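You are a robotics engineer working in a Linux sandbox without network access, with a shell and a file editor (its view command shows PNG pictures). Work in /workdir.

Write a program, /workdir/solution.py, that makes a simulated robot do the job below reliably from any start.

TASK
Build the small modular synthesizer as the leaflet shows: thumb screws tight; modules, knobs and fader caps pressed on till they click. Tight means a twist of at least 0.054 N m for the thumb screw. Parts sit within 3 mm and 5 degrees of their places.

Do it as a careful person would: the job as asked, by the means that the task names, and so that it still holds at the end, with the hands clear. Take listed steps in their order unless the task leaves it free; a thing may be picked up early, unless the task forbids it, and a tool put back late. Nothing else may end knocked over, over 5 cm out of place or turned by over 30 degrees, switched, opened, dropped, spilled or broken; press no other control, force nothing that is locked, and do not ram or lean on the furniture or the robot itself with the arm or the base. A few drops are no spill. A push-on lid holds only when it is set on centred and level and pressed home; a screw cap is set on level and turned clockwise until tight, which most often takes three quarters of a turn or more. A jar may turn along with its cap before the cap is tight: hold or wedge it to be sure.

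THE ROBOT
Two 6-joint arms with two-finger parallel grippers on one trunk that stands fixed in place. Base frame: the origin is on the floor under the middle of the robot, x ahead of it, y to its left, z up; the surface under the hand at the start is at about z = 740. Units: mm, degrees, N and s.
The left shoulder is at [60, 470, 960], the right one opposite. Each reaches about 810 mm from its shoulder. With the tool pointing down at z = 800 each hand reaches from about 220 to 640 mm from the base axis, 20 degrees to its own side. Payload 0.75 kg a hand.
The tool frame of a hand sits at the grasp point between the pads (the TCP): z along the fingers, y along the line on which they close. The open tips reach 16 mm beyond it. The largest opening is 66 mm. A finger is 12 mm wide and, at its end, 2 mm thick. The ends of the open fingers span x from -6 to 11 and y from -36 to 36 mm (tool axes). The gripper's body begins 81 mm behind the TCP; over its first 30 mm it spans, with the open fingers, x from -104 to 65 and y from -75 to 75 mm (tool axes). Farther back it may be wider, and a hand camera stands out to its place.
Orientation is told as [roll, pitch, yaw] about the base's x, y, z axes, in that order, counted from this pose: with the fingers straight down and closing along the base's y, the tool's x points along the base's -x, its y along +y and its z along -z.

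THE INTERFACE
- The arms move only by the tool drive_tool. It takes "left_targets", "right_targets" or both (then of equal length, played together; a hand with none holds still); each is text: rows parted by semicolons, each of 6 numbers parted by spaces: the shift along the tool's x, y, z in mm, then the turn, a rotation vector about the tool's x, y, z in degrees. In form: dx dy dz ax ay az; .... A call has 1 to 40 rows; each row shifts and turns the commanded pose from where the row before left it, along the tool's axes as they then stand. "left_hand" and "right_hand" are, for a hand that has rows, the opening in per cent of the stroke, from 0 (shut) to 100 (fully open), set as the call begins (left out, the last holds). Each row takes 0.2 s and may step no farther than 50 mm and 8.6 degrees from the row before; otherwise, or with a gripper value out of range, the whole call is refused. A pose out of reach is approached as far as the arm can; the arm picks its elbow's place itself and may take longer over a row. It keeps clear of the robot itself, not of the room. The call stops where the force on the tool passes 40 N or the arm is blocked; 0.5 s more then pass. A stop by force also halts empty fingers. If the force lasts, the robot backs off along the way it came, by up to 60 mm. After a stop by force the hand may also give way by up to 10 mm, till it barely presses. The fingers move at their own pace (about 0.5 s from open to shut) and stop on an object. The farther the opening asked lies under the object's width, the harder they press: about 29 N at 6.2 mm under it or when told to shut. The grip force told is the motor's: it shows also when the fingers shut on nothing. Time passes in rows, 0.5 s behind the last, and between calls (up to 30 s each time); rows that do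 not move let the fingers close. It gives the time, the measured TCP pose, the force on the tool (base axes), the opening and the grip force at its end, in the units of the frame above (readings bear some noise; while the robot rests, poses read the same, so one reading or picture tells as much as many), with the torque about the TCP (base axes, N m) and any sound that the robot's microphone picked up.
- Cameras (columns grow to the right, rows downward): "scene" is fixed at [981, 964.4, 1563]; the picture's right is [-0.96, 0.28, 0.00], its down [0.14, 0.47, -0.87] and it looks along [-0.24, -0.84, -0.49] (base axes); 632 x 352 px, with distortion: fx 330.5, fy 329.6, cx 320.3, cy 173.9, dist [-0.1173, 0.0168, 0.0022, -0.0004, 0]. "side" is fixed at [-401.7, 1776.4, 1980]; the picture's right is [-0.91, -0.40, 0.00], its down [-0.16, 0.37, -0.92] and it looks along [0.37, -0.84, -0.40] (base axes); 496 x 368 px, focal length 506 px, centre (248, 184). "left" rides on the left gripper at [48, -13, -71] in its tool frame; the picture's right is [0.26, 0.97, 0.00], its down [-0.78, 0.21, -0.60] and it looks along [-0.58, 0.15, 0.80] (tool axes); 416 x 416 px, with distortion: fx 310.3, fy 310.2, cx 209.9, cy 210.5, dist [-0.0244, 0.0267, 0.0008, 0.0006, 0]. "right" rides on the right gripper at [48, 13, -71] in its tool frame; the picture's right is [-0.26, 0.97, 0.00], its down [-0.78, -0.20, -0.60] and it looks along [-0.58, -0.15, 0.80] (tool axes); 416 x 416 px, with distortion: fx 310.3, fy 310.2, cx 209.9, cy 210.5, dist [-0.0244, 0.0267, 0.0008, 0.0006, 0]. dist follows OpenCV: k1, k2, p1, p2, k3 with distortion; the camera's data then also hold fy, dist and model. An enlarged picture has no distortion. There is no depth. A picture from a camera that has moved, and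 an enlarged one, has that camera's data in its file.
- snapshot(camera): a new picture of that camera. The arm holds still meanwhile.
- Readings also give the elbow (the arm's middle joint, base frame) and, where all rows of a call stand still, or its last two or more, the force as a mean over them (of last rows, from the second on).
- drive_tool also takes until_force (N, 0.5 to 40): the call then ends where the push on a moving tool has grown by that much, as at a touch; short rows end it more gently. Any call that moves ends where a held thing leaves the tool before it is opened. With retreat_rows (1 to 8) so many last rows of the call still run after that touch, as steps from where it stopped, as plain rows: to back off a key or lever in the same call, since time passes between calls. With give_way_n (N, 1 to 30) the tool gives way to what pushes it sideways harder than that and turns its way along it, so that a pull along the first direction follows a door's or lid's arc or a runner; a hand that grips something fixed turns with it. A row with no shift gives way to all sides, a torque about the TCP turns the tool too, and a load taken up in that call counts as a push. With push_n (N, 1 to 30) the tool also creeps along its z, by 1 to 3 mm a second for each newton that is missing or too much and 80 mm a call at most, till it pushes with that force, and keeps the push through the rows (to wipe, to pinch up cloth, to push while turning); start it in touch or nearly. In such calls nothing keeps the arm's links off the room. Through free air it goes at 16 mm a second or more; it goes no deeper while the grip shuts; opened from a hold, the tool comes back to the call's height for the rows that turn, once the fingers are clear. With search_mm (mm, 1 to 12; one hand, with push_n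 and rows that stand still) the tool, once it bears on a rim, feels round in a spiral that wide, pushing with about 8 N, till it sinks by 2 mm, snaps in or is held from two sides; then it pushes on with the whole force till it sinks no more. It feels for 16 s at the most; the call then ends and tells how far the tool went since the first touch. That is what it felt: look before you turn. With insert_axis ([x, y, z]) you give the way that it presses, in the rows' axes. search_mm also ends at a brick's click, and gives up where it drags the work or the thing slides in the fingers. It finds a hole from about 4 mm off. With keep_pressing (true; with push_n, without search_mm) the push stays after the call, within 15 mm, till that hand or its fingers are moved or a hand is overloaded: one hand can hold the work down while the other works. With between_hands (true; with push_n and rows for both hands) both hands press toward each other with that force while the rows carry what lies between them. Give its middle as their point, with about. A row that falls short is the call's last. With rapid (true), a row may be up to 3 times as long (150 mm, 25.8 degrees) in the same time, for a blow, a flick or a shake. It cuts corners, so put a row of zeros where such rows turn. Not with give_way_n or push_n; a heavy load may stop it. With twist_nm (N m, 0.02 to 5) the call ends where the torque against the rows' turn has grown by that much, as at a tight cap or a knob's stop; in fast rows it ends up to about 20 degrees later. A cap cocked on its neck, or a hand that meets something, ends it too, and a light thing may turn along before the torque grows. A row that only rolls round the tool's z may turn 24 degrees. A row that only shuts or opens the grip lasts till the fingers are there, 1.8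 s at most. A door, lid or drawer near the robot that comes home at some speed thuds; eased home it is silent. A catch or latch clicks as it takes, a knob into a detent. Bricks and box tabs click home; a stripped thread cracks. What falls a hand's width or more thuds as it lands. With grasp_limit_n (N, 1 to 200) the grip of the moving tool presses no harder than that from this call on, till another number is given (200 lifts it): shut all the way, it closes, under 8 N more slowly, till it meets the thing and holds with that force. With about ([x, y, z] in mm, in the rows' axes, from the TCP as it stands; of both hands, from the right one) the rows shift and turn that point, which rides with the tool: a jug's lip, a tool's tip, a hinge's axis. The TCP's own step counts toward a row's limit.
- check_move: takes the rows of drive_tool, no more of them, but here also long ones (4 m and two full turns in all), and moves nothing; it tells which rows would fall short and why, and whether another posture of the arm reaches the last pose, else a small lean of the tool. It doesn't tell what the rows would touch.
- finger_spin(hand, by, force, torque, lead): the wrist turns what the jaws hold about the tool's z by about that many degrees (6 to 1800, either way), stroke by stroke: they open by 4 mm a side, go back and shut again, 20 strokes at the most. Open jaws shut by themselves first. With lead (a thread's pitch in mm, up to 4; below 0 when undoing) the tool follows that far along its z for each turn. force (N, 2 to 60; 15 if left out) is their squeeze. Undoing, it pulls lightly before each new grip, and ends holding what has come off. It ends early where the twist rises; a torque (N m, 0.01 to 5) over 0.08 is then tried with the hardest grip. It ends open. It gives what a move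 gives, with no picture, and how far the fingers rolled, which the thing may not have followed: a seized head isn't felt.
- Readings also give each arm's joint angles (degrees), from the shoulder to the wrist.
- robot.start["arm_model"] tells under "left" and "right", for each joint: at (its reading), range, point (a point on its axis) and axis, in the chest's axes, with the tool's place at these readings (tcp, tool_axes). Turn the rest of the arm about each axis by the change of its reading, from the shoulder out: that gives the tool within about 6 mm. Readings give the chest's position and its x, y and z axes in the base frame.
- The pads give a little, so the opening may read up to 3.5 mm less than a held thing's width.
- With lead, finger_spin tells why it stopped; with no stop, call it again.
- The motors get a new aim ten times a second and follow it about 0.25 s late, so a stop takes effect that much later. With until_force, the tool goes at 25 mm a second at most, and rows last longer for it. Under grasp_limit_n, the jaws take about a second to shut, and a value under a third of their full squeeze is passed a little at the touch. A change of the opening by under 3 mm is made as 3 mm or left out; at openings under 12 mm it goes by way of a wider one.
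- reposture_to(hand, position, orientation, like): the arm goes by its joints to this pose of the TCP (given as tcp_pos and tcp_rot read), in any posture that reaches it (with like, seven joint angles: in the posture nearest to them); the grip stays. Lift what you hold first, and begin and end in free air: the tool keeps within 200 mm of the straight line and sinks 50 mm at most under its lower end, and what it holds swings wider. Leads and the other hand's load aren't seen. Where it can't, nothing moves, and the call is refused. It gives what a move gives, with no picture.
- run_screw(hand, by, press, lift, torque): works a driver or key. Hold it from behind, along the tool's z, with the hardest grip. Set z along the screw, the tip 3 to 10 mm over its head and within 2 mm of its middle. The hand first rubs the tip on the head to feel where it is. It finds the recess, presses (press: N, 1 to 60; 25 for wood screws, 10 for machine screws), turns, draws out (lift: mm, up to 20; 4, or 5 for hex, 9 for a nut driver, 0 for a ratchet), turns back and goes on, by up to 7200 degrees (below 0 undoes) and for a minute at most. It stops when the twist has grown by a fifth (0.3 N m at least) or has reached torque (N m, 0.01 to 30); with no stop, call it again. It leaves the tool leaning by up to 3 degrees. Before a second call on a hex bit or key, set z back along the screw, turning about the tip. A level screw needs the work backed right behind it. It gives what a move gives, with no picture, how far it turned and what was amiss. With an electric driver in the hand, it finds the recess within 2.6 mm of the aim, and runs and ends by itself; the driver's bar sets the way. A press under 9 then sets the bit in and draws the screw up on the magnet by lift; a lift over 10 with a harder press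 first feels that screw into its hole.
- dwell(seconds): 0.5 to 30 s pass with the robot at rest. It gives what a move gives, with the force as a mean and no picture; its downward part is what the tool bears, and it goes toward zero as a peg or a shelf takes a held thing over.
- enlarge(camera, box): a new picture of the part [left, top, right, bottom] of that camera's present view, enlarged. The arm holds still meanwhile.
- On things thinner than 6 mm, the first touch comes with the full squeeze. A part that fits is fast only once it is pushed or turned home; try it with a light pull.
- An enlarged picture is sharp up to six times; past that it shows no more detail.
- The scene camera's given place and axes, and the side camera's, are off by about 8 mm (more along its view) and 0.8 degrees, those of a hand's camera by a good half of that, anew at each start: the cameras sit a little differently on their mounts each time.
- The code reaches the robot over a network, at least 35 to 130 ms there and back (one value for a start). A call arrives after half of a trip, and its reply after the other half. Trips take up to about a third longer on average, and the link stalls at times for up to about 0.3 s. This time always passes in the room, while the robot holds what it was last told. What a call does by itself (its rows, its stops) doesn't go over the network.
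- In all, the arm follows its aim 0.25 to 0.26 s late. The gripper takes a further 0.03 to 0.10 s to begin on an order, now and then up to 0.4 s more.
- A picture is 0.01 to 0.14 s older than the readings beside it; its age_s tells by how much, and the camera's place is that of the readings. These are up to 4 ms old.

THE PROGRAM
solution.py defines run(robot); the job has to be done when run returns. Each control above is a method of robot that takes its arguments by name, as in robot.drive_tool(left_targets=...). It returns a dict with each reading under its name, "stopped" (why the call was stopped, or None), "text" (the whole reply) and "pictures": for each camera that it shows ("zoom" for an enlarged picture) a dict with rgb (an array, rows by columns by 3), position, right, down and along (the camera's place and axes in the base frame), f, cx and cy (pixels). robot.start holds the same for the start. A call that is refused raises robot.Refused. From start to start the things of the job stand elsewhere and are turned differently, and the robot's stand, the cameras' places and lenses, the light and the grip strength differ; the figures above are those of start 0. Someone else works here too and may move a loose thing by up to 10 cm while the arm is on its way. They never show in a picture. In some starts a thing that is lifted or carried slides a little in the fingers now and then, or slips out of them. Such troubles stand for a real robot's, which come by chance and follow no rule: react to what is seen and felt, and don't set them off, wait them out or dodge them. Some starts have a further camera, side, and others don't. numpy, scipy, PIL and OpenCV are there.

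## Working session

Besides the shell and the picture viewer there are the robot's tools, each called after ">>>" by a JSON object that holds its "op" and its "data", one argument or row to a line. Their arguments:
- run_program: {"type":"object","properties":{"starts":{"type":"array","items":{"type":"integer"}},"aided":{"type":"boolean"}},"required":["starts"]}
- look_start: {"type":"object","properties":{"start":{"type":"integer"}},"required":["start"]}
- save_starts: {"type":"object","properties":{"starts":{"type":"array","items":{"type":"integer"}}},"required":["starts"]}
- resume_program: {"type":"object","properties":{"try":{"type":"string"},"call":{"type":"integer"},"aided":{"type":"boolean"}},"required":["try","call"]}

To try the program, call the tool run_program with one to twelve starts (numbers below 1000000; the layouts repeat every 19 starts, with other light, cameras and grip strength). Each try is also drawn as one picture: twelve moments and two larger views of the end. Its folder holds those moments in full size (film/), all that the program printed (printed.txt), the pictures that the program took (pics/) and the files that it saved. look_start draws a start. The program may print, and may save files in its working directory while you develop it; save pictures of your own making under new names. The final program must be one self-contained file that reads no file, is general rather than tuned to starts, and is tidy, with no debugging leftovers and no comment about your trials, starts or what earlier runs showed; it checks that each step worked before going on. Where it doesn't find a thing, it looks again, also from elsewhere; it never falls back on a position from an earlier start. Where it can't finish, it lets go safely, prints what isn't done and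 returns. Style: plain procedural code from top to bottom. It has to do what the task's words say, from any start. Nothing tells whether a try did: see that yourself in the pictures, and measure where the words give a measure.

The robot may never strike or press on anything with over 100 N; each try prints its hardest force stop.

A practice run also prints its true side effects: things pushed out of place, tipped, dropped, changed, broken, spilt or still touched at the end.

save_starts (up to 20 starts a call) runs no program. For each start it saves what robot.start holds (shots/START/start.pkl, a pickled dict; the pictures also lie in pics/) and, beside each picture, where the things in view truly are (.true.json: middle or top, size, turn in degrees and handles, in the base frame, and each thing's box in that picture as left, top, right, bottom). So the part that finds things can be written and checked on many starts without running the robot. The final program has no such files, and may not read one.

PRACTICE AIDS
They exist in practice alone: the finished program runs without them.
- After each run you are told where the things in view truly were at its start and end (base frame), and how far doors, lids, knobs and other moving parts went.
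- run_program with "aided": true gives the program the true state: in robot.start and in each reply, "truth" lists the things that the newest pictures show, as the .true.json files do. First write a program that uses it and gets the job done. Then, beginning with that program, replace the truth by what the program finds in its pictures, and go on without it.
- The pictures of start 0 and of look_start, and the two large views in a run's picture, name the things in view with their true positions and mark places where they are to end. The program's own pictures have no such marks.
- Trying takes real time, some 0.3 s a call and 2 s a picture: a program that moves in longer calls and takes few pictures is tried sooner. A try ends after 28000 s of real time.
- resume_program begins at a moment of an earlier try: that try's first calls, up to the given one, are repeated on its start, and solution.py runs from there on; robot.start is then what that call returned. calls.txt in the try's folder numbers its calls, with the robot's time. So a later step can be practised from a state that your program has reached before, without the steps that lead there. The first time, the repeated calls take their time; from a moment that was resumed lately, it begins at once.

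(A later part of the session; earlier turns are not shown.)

```bash
cd /workdir; cp -r src src_025
ls runs/025_start19/film; du -sh runs/025*; dev/lg 025_start23 | sed -n '/STEP 2 /,/STEP 3 /p;/STEP 6 /,/STEP 7 /p;/STEP 9 /,$p' | grep -v STROKE | cut -c1-200 | head -120
```

```text
00_0s.png
01_48s.png
02_140s.png
03_235s.png
04_449s.png
05_685s.png
06_940s.png
07_1172s.png
08_1610s.png
09_1981s.png
10_2568s.png
11_2776s.png
230M	runs/025_start19
235M	runs/025_start23
199M	runs/025_start26
 511.7 STEP 2 red module case
 511.7 work pose 5.082058019134267 [296.  -5. 740.] -82.0 []
 568.7 work pose 3.6926180085670826 [299.81  -7.24 740.  ] -82.02793423201005 []
 568.7 plan red module [335.7 240.9 776.2] yaw 8.0 tilt 0.6 cost 0.0 checks 2 l [336. 241. 776.] lean 1/0 op 13 > l [286.  90. 786.] lean 0/0 op 13
 596.6 GRIP red module 11.2 10.4 [-0.92  0.38  0.  ]
 598.9 MISHAP the red module slipped out of the fingers
 608.1 fits red module s0.78 a1.04 [333. 239. 777.] tilt 0 hz -76 hx 7 | s0.35 a0.87 [331. 242. 780.] tilt 9 hz 84 hx -175
 608.1 plan red module [333.  238.7 776.9] yaw 7.4 tilt 0.4 cost 0.0 checks 2 l [333. 239. 777.] lean 0/0 op 13 > l [286.  90. 786.] lean 0/-0 op 13
 618.5 GRIP red module 11.2 10.4 [-0.1   0.12 -0.34]
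 633.6 PECK red module [0. 0. 0.] [-0.1   0.35 -0.21 -0.28  0.36 -0.21] [-2.  3. 10.]
 637.5 LEFT red module [-0.07  0.17  1.22 -0.56  0.1  -0.26] False
 648.6 PRESSED True left [-0.77  0.26 -0.22] [-0.33  0.53 21.27]
 651.2 STEP 3 blue module case
 780.1 STEP 6 white module case
 780.1 plan white module [402.9 247.8 776.9] yaw 8.0 tilt 0.2 cost 2.1 checks 2 l [403. 248. 777.] lean 20/0 op 13 > l [ 316. -109.  786.] lean 20/-0 op 13
 791.9 GRIP white module 11.2 10.4 [-0.55 -0.55  0.4 ]
 794.0 MISHAP the white module slipped out of the fingers
 804.2 fits white module s0.94 a0.85 [402. 250. 775.] tilt 0 hz 0 hx 8 | s0.32 a0.65 [401. 250. 778.] tilt 8 hz 83 hx -175
 804.2 plan white module [402.1 249.9 775.4] yaw 7.9 tilt 0.3 cost 2.1 checks 2 l [402. 250. 775.] lean 20/0 op 13 > l [ 315. -109.  786.] lean 20/-0 op 13
 816.0 GRIP white module 11.2 10.4 [ 0.17  0.48 -0.01]
 834.3 PECK white module [0. 0. 0.] [ 0.33  0.58  0.75 -0.35 -1.54 -0.09] [ 4. -5. 14.]
 839.3 LEFT white module [-0.08  0.52  1.47  0.41 -0.45 -0.24] False
 856.0 PRESSED True right [-1.33 -0.92 -0.1 ] [-0.05  0.01 20.17]
 858.6 STEP 7 screw red module
1171.8 STEP 9 screw yellow module
1171.8 plan screw [ 371.7 -357.1  769. ] yaw 0.6 tilt 1.4 cost 0.0 checks 2 r [ 372. -357.  769.] lean 1/-0 op 13 > r [281. -98. 795.] lean 0/-0 op 13
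1184.5 GRIP screw 12.2 14 [1.02 0.37 1.32]
1198.6 PECK screw [0. 0. 0.] [ 0.09 -0.07  3.67  0.16 -0.65 -0.48] [-2. -4.  8.]
1202.8 LEFT screw [-0.22 -0.33  4.74 -0.88 -1.45 -0.  ] False
1300.7 MISHAP the screw is not between the fingers
1314.9 MISHAP the screw is not between the fingers
1329.2 MISHAP the screw is not between the fingers
1333.9 FAILED screw
1333.9 STEP 10 screw green module
1333.9 plan screw [279.5 -99.7 795.1] yaw 1.9 tilt 1.8 cost 0.0 checks 2 r [ 279. -100.  795.] lean 2/0 op 13 > r [ 294. -147.  794.] lean 1/-0 op 7
1343.2 fits screw s0.14 a-0.02 [ 279. -100.  795.] tilt 7 hz 37 hx -13
1352.4 fits screw s0.18 a0.23 [ 437. -147.  743.] tilt 86 hz 102 hx 106 | s0.24 a0.14 [ 436. -160.  743.] tilt 162 hz 177 hx 179
1357.9 fits screw s0.36 a0.50 [ 416. -167.  796.] tilt 101 hz -53 hx 124 | s0.23 a0.49 [ 413. -158.  793.] tilt 172 hz 89 hx 179
1366.4 fits screw s0.37 a0.16 [ 374. -165.  788.] tilt 179 hz 163 hx 179 | s0.30 a0.14 [ 375. -165.  790.] tilt 93 hz 16 hx -96
1372.9 fits screw s0.27 a0.16 [ 372. -173.  793.] tilt 175 hz 179 hx 179 | s0.38 a0.13 [ 373. -171.  792.] tilt 97 hz 10 hx 176
1381.3 fits screw s0.28 a0.13 [ 310. -205.  795.] tilt 80 hz -173 hx -124 | s0.27 a0.12 [ 311. -204.  790.] tilt 171 hz 116 hx 177
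1387.8 fits screw s0.14 a0.09 [ 366. -166.  793.] tilt 100 hz 49 hx -124 | s0.23 a0.06 [ 365. -161.  789.] tilt 176 hz -1 hx -179
1401.0 fits screw s0.25 a0.16 [ 447. -191.  742.] tilt 163 hz 93 hx -174 | s0.15 a0.17 [ 445. -194.  745.] tilt 103 hz -64 hx 127
1409.3 fits screw s0.66 a0.59 [ 409. -168.  792.] tilt 89 hz -83 hx -128 | s0.34 a0.56 [ 407. -167.  789.] tilt 172 hz 30 hx 177
1412.8 fits screw s0.65 a0.45 [ 408. -167.  789.] tilt 88 hz -83 hx -127 | s0.74 a0.35 [ 409. -167.  793.] tilt 13 hz 57 hx -1
1412.8 plan screw [ 371.5 -393.4  769. ] yaw 0.2 tilt 4.1 cost 0.0 checks 2 r [ 371. -393.  769.] lean 4/-0 op 7 > r [ 294. -147.  794.] lean 1/-0 op 13
1423.6 GRIP screw 12.6 14 [0.85 0.61 1.03]
1440.2 PECK screw [0. 0. 0.] [ 0.02 -0.25 -2.11 -0.24 -0.23  0.25] [-3. -2. 13.]
1444.0 LEFT screw [ 0. -0.  5. -0.  0. -0.] False
1449.5 fits screw s0.26 a0.03 [ 298. -147.  801.] tilt 8 hz 45 hx -14
1458.4 fits screw s0.17 a0.40 [ 435. -153.  750.] tilt 93 hz -78 hx 88 | s0.36 a0.26 [ 437. -156.  743.] tilt 168 hz -149 hx -177
1464.3 fits screw s0.16 a0.10 [ 315. -174.  790.] tilt 102 hz 43 hx -139 | s0.23 a0.07 [ 334. -163.  794.] tilt 169 hz 64 hx -180
1473.3 fits screw s0.32 a0.17 [ 372. -163.  784.] tilt 98 hz 119 hx -47 | s0.34 a0.16 [ 374. -165.  789.] tilt 179 hz 115 hx 180
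1479.5 fits screw s0.19 a0.10 [ 367. -169.  794.] tilt 100 hz 92 hx -81 | s0.26 a0.06 [ 370. -169.  789.] tilt 80 hz -68 hx -70
1487.9 fits screw s0.11 a-0.25 [ 450. -150.  745.] tilt 97 hz 70 hx -112
1497.4 fits screw s0.20 a0.55 [ 805. -319.  741.] tilt 78 hz 2 hx 16 | s0.12 a0.50 [ 803. -320.  740.] tilt 171 hz -116 hx 180
1507.7 fits screw s0.59 a0.25 [ 242. -167.  745.] tilt 89 hz -7 hx 62 | s0.54 a0.19 [ 240. -167.  743.] tilt 176 hz 112 hx 178
1511.8 fits screw s0.57 a0.14 [ 242. -167.  745.] tilt 89 hz -7 hx 66
1511.8 MISHAP the screw isn't on its seat
1516.7 plan screw [ 371.2 -429.3  769. ] yaw 1.0 tilt 4.5 cost 0.0 checks 2 r [ 371. -429.  769.] lean 5/-0 op 7 > r [ 290. -134.  795.] lean 0/-0 op 13
1526.9 GRIP screw 12.6 14 [0.47 0.23 1.35]
1541.7 PECK screw [0. 0. 0.] [-0.63  1.05  6.91 -0.1  -0.22  0.01] [-4. -7. 13.]
1551.5 PECK screw [0. 0. 0.] [-1.96 -0.34 -3.25 -0.01 -0.46 -0.1 ] [ 0.  2. 12.]
1556.1 LEFT screw [ 0.  0.  5.  0.  0. -0.] False
1562.1 fits screw s0.21 a0.18 [ 297. -149.  789.] tilt 4 hz -27 hx -1 | s0.19 a0.14 [ 298. -138.  790.] tilt 84 hz 97 hx 123
1571.6 fits screw s0.19 a0.07 [ 334. -163.  792.] tilt 169 hz 53 hx -180 | s0.24 a0.07 [ 329. -189.  792.] tilt 174 hz -63 hx -180
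1578.0 fits screw s0.34 a0.29 [ 437. -149.  745.] tilt 173 hz 157 hx -178 | s0.22 a0.22 [ 435. -149.  747.] tilt 3 hz -144 hx -0
1586.9 fits screw s0.33 a0.15 [ 373. -165.  787.] tilt 99 hz 131 hx -43 | s0.33 a0.15 [ 381. -172.  794.] tilt 174 hz -9 hx -180
1595.6 fits screw s0.12 a0.06 [ 329. -167.  795.] tilt 87 hz 57 hx 34 | s0.09 a0.06 [ 327. -190.  793.] tilt 173 hz 131 hx 179
1606.0 fits screw s0.26 a0.52 [ 412. -166.  793.] tilt 167 hz 142 hx -178 | s0.30 a0.44 [ 410. -166.  794.] tilt 89 hz 155 hx -139
1615.9 fits screw s0.27 a0.54 [ 805. -319.  741.] tilt 79 hz 4 hx 14 | s0.13 a0.49 [ 803. -320.  739.] tilt 173 hz -124 hx 180
1626.0 fits screw s0.00 a0.09 [401. -30. 747.] tilt 90 hz 104 hx 104 | s0.00 a0.06 [402. -41. 748.] tilt 0 hz 0 hx 0
1635.1 fits screw s0.48 a0.08 [ 428. -156.  748.] tilt 5 hz -41 hx 0 | s0.37 a0.06 [ 427. -154.  746.] tilt 166 hz 85 hx 180
1641.8 fits screw s0.24 a-0.06 [420. -79. 746.] tilt 89 hz 117 hx 129
1654.1 fits screw s0.81 a0.16 [298. -83. 794.] tilt 5 hz 103 hx 2 | s0.26 a0.20 [296. -83. 793.] tilt 176 hz -24 hx -180
1654.1 MISHAP the screw isn't on its seat
1656.6 plan screw [298.3 -82.7 794.5] yaw 2.4 tilt 4.7 cost 0.0 checks 2 r [298. -83. 794.] lean 5/-0 op 13 > r [ 308. -131.  795.] lean 0/-0 op 13
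1665.4 GRIP screw 12.6 14 [0.37 0.89 1.1 ]
1668.3 MISHAP stopped in row 3 (right hand): the force on the tool passed its limit at 40 N (the readings are from after the stop); the commanded pose is now the measured one
1672.4 MISHAP stopped in row 2 (right hand): the force on the tool passed its limit at 40 N (the readings are from after the stop); the commanded pose is now the measured one
1672.4 FAILED screw
1672.4 STEP 11 screw white module
1672.4 plan screw [293.5 -87.6 814.9] yaw -70.1 tilt 5.3 cost 0.0 checks 2 r [294. -88. 815.] lean 5/0 op 13 > r [ 317. -179.  794.] lean 0/-0 op 13
1677.4 plan screw [296.4 -89.4 864.6] yaw -10.4 tilt 6.5 cost 0.0 checks 2 r [296. -89. 865.] lean 7/0 op 13 > r [ 317. -179.  794.] lean 0/-0 op 13
1679.0 plan screw [298.1 -86.4 915.3] yaw -10.0 tilt 6.8 cost 0.0 checks 2 r [298. -86. 915.] lean 7/0 op 13 > r [ 316. -177.  794.] lean 0/0 op 13
1685.8 fits screw s0.35 a-0.20 [300. -87. 967.] tilt 17 hz 69 hx -10
1695.0 fits screw s0.54 a0.55 [ 414. -146.  796.] tilt 88 hz 23 hx 34 | s0.32 a0.58 [ 415. -146.  792.] tilt 171 hz -166 hx -179
1698.5 fits screw s0.42 a0.48 [ 414. -146.  797.] tilt 88 hz 23 hx 83 | s0.31 a0.53 [ 414. -147.  791.] tilt 174 hz -98 hx 179
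1704.7 fits screw s0.33 a0.50 [360.  45. 798.] tilt 100 hz 94 hx -117 | s0.24 a0.39 [360.  42. 794.] tilt 170 hz -87 hx -179
1714.5 fits screw s0.20 a0.11 [ 288. -150.  750.] tilt 85 hz 92 hx 81 | s0.20 a0.06 [ 290. -153.  746.] tilt 178 hz -157 hx 180
1720.4 fits screw s0.27 a0.11 [ 300. -184.  751.] tilt 11 hz -170 hx 0 | s0.20 a0.10 [ 298. -182.  744.] tilt 177 hz 102 hx -180
1729.6 fits screw s0.41 a0.17 [ 371. -165.  790.] tilt 100 hz 88 hx -82 | s0.32 a0.17 [ 368. -166.  789.] tilt 175 hz 14 hx 180
1740.0 fits screw s0.17 a0.56 [ 804. -319.  741.] tilt 85 hz -0 hx 7 | s0.12 a0.48 [ 801. -322.  745.] tilt 174 hz -107 hx -178
1750.5 fits screw s0.28 a0.36 [ 422. -159.  790.] tilt 174 hz 130 hx 179 | s0.25 a0.36 [ 423. -164.  790.] tilt 92 hz -67 hx 115
1757.1 fits screw s0.16 a0.13 [ 414. -113.  793.] tilt 98 hz 24 hx -157
1765.4 fits screw s0.29 a0.25 [ 318. -191.  783.] tilt 87 hz -175 hx -166 | s0.06 a0.19 [ 322. -195.  791.] tilt 177 hz 109 hx 180
1771.5 fits screw s0.32 a-0.22 [311. -32. 796.] tilt 91 hz 12 hx -170
1789.2 fits screw s0.07 a-0.68 [ 296. -222.  751.] tilt 81 hz -139 hx -147
1796.7 fits screw s0.63 a0.22 [ 214. -113.  746.] tilt 90 hz 52 hx 157 | s0.70 a0.13 [ 213. -115.  748.] tilt 177 hz -20 hx 180
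1800.3 fits screw s0.61 a0.15 [ 214. -113.  746.] tilt 91 hz 53 hx -52
1800.3 plan screw [ 412.2 -164.1  789.3] yaw -124.2 tilt 88.5 cost 10.5 checks 403 r [ 412. -164.  789.] lean 2/-2 op 4 > r [ 535. -180.  747.] lean 0/0 op 13 > r [ 535. -180.  747.] lean 40/0 op 13 >
1813.9 fits screw s0.36 a0.52 [ 422. -159.  798.] tilt 106 hz -76 hx 104 | s0.27 a0.52 [ 420. -164.  791.] tilt 165 hz 141 hx -179
1823.5 fits screw s0.39 a0.56 [ 420. -163.  794.] tilt 92 hz 7 hx -108 | s0.36 a0.55 [ 419. -163.  793.] tilt 169 hz -158 hx 180
1833.9 fits screw s0.18 a0.23 [ 299. -195.  745.] tilt 87 hz -164 hx 174 | s0.25 a0.19 [ 301. -195.  742.] tilt 169 hz 61 hx 179
1842.0 fits screw s0.26 a0.15 [ 300. -186.  749.] tilt 94 hz 164 hx -49 | s0.18 a0.10 [ 299. -185.  745.] tilt 167 hz 84 hx -180
1851.6 fits screw s0.21 a0.30 [ 316. -202.  787.] tilt 170 hz 13 hx 180 | s0.27 a0.24 [ 312. -192.  791.] tilt 83 hz 26 hx 32
1864.8 fits screw s0.25 a0.16 [ 281. -145.  745.] tilt 171 hz -44 hx -180 | s0.10 a0.13 [ 280. -143.  747.] tilt 86 hz -75 hx -91
1874.0 fits screw s0.23 a0.08 [ 324. -165.  791.] tilt 173 hz 101 hx 179 | s0.36 a0.03 [ 321. -171.  799.] tilt 106 hz -69 hx 103
1881.0 fits screw s0.41 a0.17 [ 367. -164.  787.] tilt 99 hz 113 hx -65 | s0.36 a0.17 [ 368. -165.  789.] tilt 175 hz 43 hx -174
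1894.2 fits screw s0.44 a0.52 [ 419. -164.  797.] tilt 88 hz 14 hx -40 | s0.30 a0.55 [ 418. -163.  791.] tilt 164 hz 141 hx -179
1906.8 fits screw s0.63 a0.18 [ 213. -112.  743.] tilt 100 hz 56 hx -125 | s0.58 a0.15 [ 213. -112.  740.] tilt 176 hz -26 hx -180
1909.6 fits screw s0.60 a0.17 [ 214. -113.  747.] tilt 92 hz 52 hx 162 | s0.70 a0.12 [ 212. -112.  743.] tilt 174 hz 15 hx 179
1909.6 plan screw [ 240.6 -170.8  745.2] yaw 91.7 tilt 90.5 cost 8.5 checks 253 r [ 241. -171.  745.] lean 3/3 op 7 > r [ 250. -180.  747.] lean 0/0 op 13 > r [ 250. -180.  747.] lean 30/0 op 7 > r [ 
1921.2 GRIP screw 11.8 14 [-0.68 -0.55 -0.81]
1930.2 LAID [ 0.04 -0.02 -1.65 -0.67  0.41  0.46]
1934.3 plan screw [ 250.8 -180.2  745.5] yaw -120.8 tilt 89.6 cost 7.8 checks 131 r [ 251. -180.  746.] lean 30/-1 op 4 > r [ 370. -430.  770.] lean 60/0 op 13 > r [ 370. -430.  770.] lean 0/0 op 13 >
1943.2 GRIP screw 10.0 14 [-2.46 -1.68 -8.27]
1943.2 MISHAP the grasp of the screw failed
1954.4 fits screw s0.58 a0.15 [ 251. -180.  746.] tilt 86 hz -64 hx -78 | s0.51 a0.06 [ 248. -174.  746.] tilt 179 hz 112 hx -180
1954.4 plan screw [ 250.9 -179.9  746. ] yaw -78.1 tilt 86.3 cost 6.7 checks 59 r [ 251. -180.  746.] lean 26/-1 op 4 > r [ 370. -430.  770.] lean 60/0 op 13 > r [ 370. -430.  770.] lean 0/0 op 13 > r
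```

View /workdir/runs/025_start26/film.png

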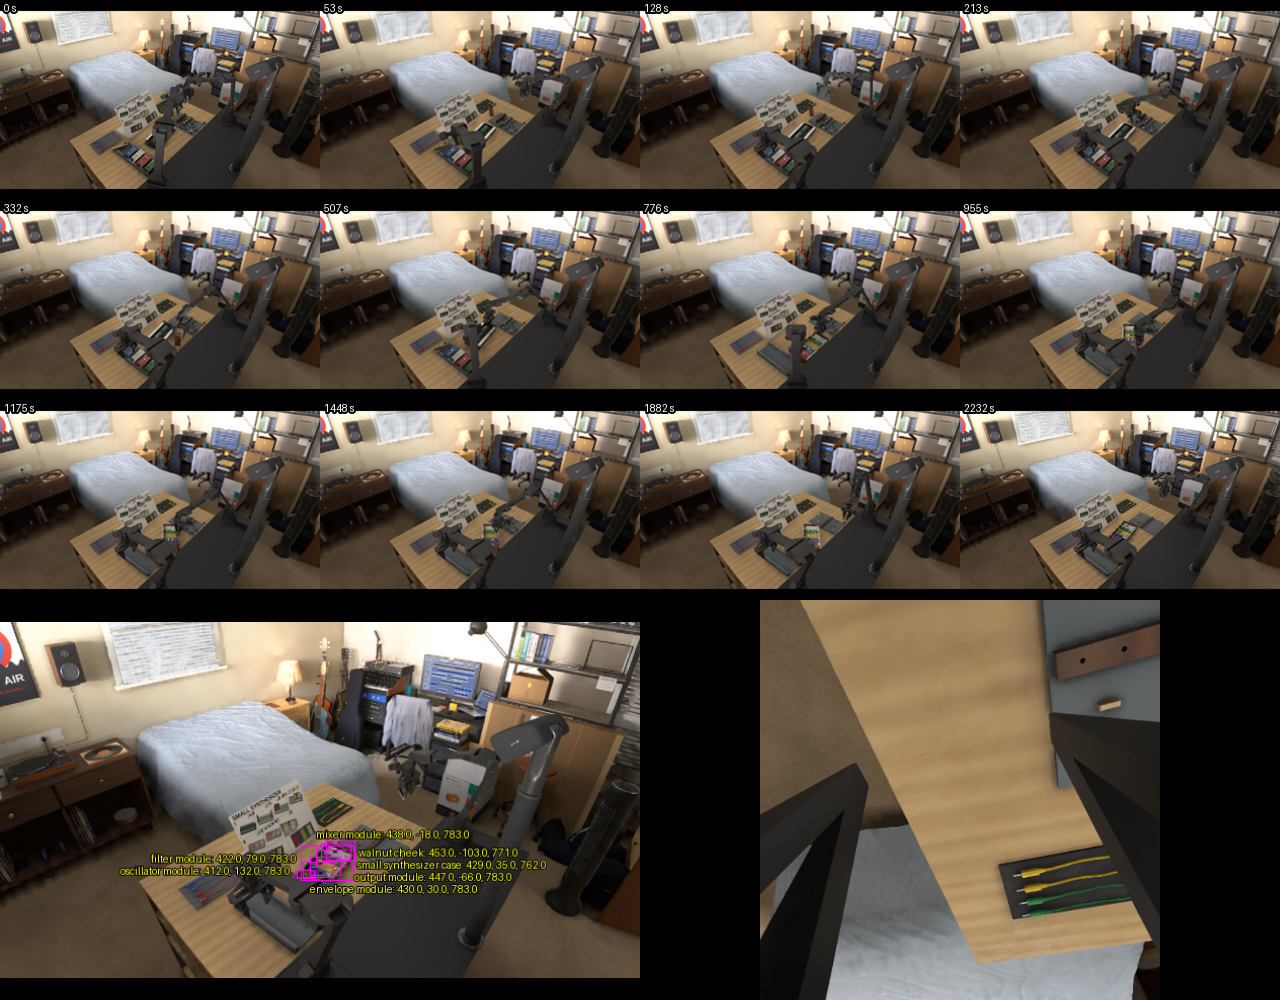

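```bash
cd /workdir && ls && wc -l src/* && df -h . | tail -1
```

```text
build.py
dev
lsthings.py
m.py
pics
runs
shots
solution.py
src
src_025
start0
v
   18 src/00_head.py
  198 src/10_geometry.py
   78 src/20_parts.py
  124 src/30_frames.py
  226 src/40_vision.py
  157 src/50_motion.py
  128 src/55_paths.py
  121 src/60_find.py
  198 src/65_survey.py
  122 src/70_plan.py
   49 src/75_case.py
  238 src/80_hands.py
  166 src/90_job.py
 1823 total
/dev/vda        252G  3.8G   78G   5% /
```

```bash
cd /workdir && cat src/90_job.py
```

```text
# ---------------------------------------------------------------- the job

PRESS_POINTS = {'cheek': (0, 0, 23), 'module': (0, 3, 0), 'white module': (0, 18, 0), 'knob': (0, 0, 8), 'cap': (0, 0, 8)}


def named(kind):
    return [thing for thing in world.things if thing.name == kind]


def leaflet_steps():
    """Each part with what it goes on and its seat there, in the leaflet's order."""
    modules = {colour: named(colour + ' module')[0] for colour in MODULES}
    steps = [('cheek', world.case, pose(at=(141 * s, 0, 31))) for s in (1, -1)]
    steps += [(module.name, world.case, module_seat(colour)) for colour, module in modules.items()]
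    steps += [('screw', module, pose(at=(0, SCREW_Y, 8.5))) for module in modules.values()]
    for colour in sorted(MODULES, key=lambda colour: colour == 'green'):
        steps += [('cap' if colour == 'green' else colour + ' knob', modules[colour], pose(at=(0, y, 10))) for y in MODULES[colour][2]]
    return steps


def sits(thing, parent, seat, height):
    """Whether a thing is known to be on its seat, no higher than that over it."""
    shift = off_seat(thing, parent, seat)[:3]
    return thing.known and norm(shift[:2]) < 3 and shift[2] < height and angle_between(placed(thing)[:3, 2], Z) < 3 + 150 / extent(thing)


def free_hands():
    """After a mishap: puts back what is still held, opens the hands and lifts them clear."""
    for arm in world.arms:
        thing = arm.holds
        if thing and arm.width < 2:
            put(thing, placed(thing), 0)
            arm.holds, thing.known = None, False
        drive(arm, [arm.links.angles])
        if arm.holds:
            rise(arm, 35)
            lay_down(arm, arm.taken_from, arm.width + 9)
        elif placed(arm.tool)[2, 3] < SAFE_HEIGHT:
            set_grip(arm, arm.width + 9)
            rise(arm, 50)


def persist(step, *arguments, tries=6):
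    """Carries out a step, and again after each mishap. Tells whether it worked."""
    for attempt in range(tries + 1):
        try:
            if attempt:
                free_hands()
            if attempt < tries:
                step(*arguments)
                return True
        except (Mishap, world.robot.Refused) as trouble:
            print('Mishap:', trouble)
            log('MISHAP', trouble)  # dev
    return False


def next_carry(things, goal):
    """The handiest of some like things, and how to carry it toward a goal. Those that are lost are looked for first."""
    for thing in things:
        if not thing.known:
            find_again(thing)
    for thing in sorted((thing for thing in things if thing.known), key=lambda thing: norm(step_between(placed(thing), goal)[:3]) - 500 * placed(thing)[2, 2]):
        carry = plan(thing, goal)
        if carry:
            return thing, carry
    for thing in things:
        thing.known = False
    raise Mishap(f'no {things[0].name} can be found and grasped')


def fetch(things, parent, seat):
    """Gets one of some like things into a hand, grasped so that it can go on its seat; on the way it may be set down."""
    for _ in range(7):
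        thing, carry = next_carry(things, placed(parent) @ seat)
        target = inv(placed(parent)) @ carry.target
        if not pick_up(thing, carry):
            continue
        if carry.final:
            return thing, carry, target
        if thing.family == 'screw' and carry.target[2, 2] > 0.9:
            board = named('board')[0]
            insert(carry.arm, board, inv(placed(board)) @ carry.target)
            let_go(carry.arm, carry.release)
            thing.known = watch(carry.arm, thing)
        else:
            lay_down(carry.arm, carry.target, carry.release)
        things = [thing]
    raise Mishap(f"the {things[0].name} can't be turned the right way")


def install(kind, parent, seat):
    """Sets a loose thing of a kind on its seat and makes it fast."""
    if not world.case.known and not find_again(world.case):
        raise Mishap('the case is lost')
    things = [thing for thing in named(kind) if not thing.fitted]
    mouth = MOUTHS[things[0].family]
    for thing in things:
        if not thing.known:
            find_again(thing)
    thing = next((thing for thing in things if sits(thing, parent, seat, mouth - 2)), None)
    if thing is None:
        thing, carry, target = fetch(things, parent, seat)
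        insert(carry.arm, parent, target)
        if thing.family in ('knob', 'cap'):
            push(carry.arm, 16, thing.pose[:3, 3])
        let_go(carry.arm, carry.release)
        put(thing, placed(parent) @ shifted(target, 5 * Z * (kind == 'screw')), leeway(thing, 1), parent)
        loosen(world.case, leeway(world.case, 1))
        seen = watch(carry.arm, thing)
        log('LEFT', thing.name, off_seat(thing, parent, target), world.clicked)  # dev
        put(thing, placed(thing), leeway(thing, 1))
        if not (seen and sits(thing, parent, seat, mouth - 2)) and not (find_again(thing) and sits(thing, parent, seat, mouth - 2)):
            raise Mishap(f"the {kind} isn't on its seat")
    point = PRESS_POINTS.get(kind, PRESS_POINTS.get(thing.family))
    if kind == 'screw':
        fast = tighten(thing, parent) and sits(thing, parent, seat, 3)
    elif kind == 'cheek':
        fast = press(apply(placed(parent) @ seat, point), 12) < 4
    else:
        for most in (30, 33):
            if not world.clicked:
                press(apply(placed(parent) @ seat, point), most)
        fast = world.clicked
    if not fast:
        thing.known = False
        raise Mishap(f"the {kind} isn't fast")
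    put(thing, placed(parent) @ seat, 0, parent)
    thing.fitted = True


def move_case(goal):
    """Slides the case to a goal, after setting aside the parts that lie in its way."""
    if not world.case.known and not find_again(world.case):
        raise Mishap('the case is lost')
    if norm(step_between(placed(world.case), goal)) > 20:
        drag_case(goal)


def run(robot):
    begin(robot)
    if not survey():
        print('Nothing is done: the case was not found.')
        return
    world.home = placed(world.case)
    checkpoint('survey')  # dev
    assemble()


def assemble(first=0, last=99):
    undone = []
    for number, (kind, parent, seat) in list(enumerate(leaflet_steps()))[first:last]:
        log('STEP', number, kind, parent.name)  # dev
        for _ in range(2 if number in (2, 7) else 0):
            persist(move_case, work_pose(kind.split()[-1]), tries=3)
        if not ((parent.fitted or parent is world.case) and persist(install, kind, parent, seat, tries=3)):
            undone.append(f'{kind} on the {parent.name}')
            log('FAILED', kind)  # dev
            if number < 2 or len(undone) > 2:
                return
        checkpoint('s%d' % (number + 1))  # dev
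    if last == 99:
        persist(move_case, world.home, tries=3)
    for arm in world.arms:
        persist(park, arm)
    print('Not done: ' + ', '.join(undone) if undone else 'The synthesizer is built.')
```

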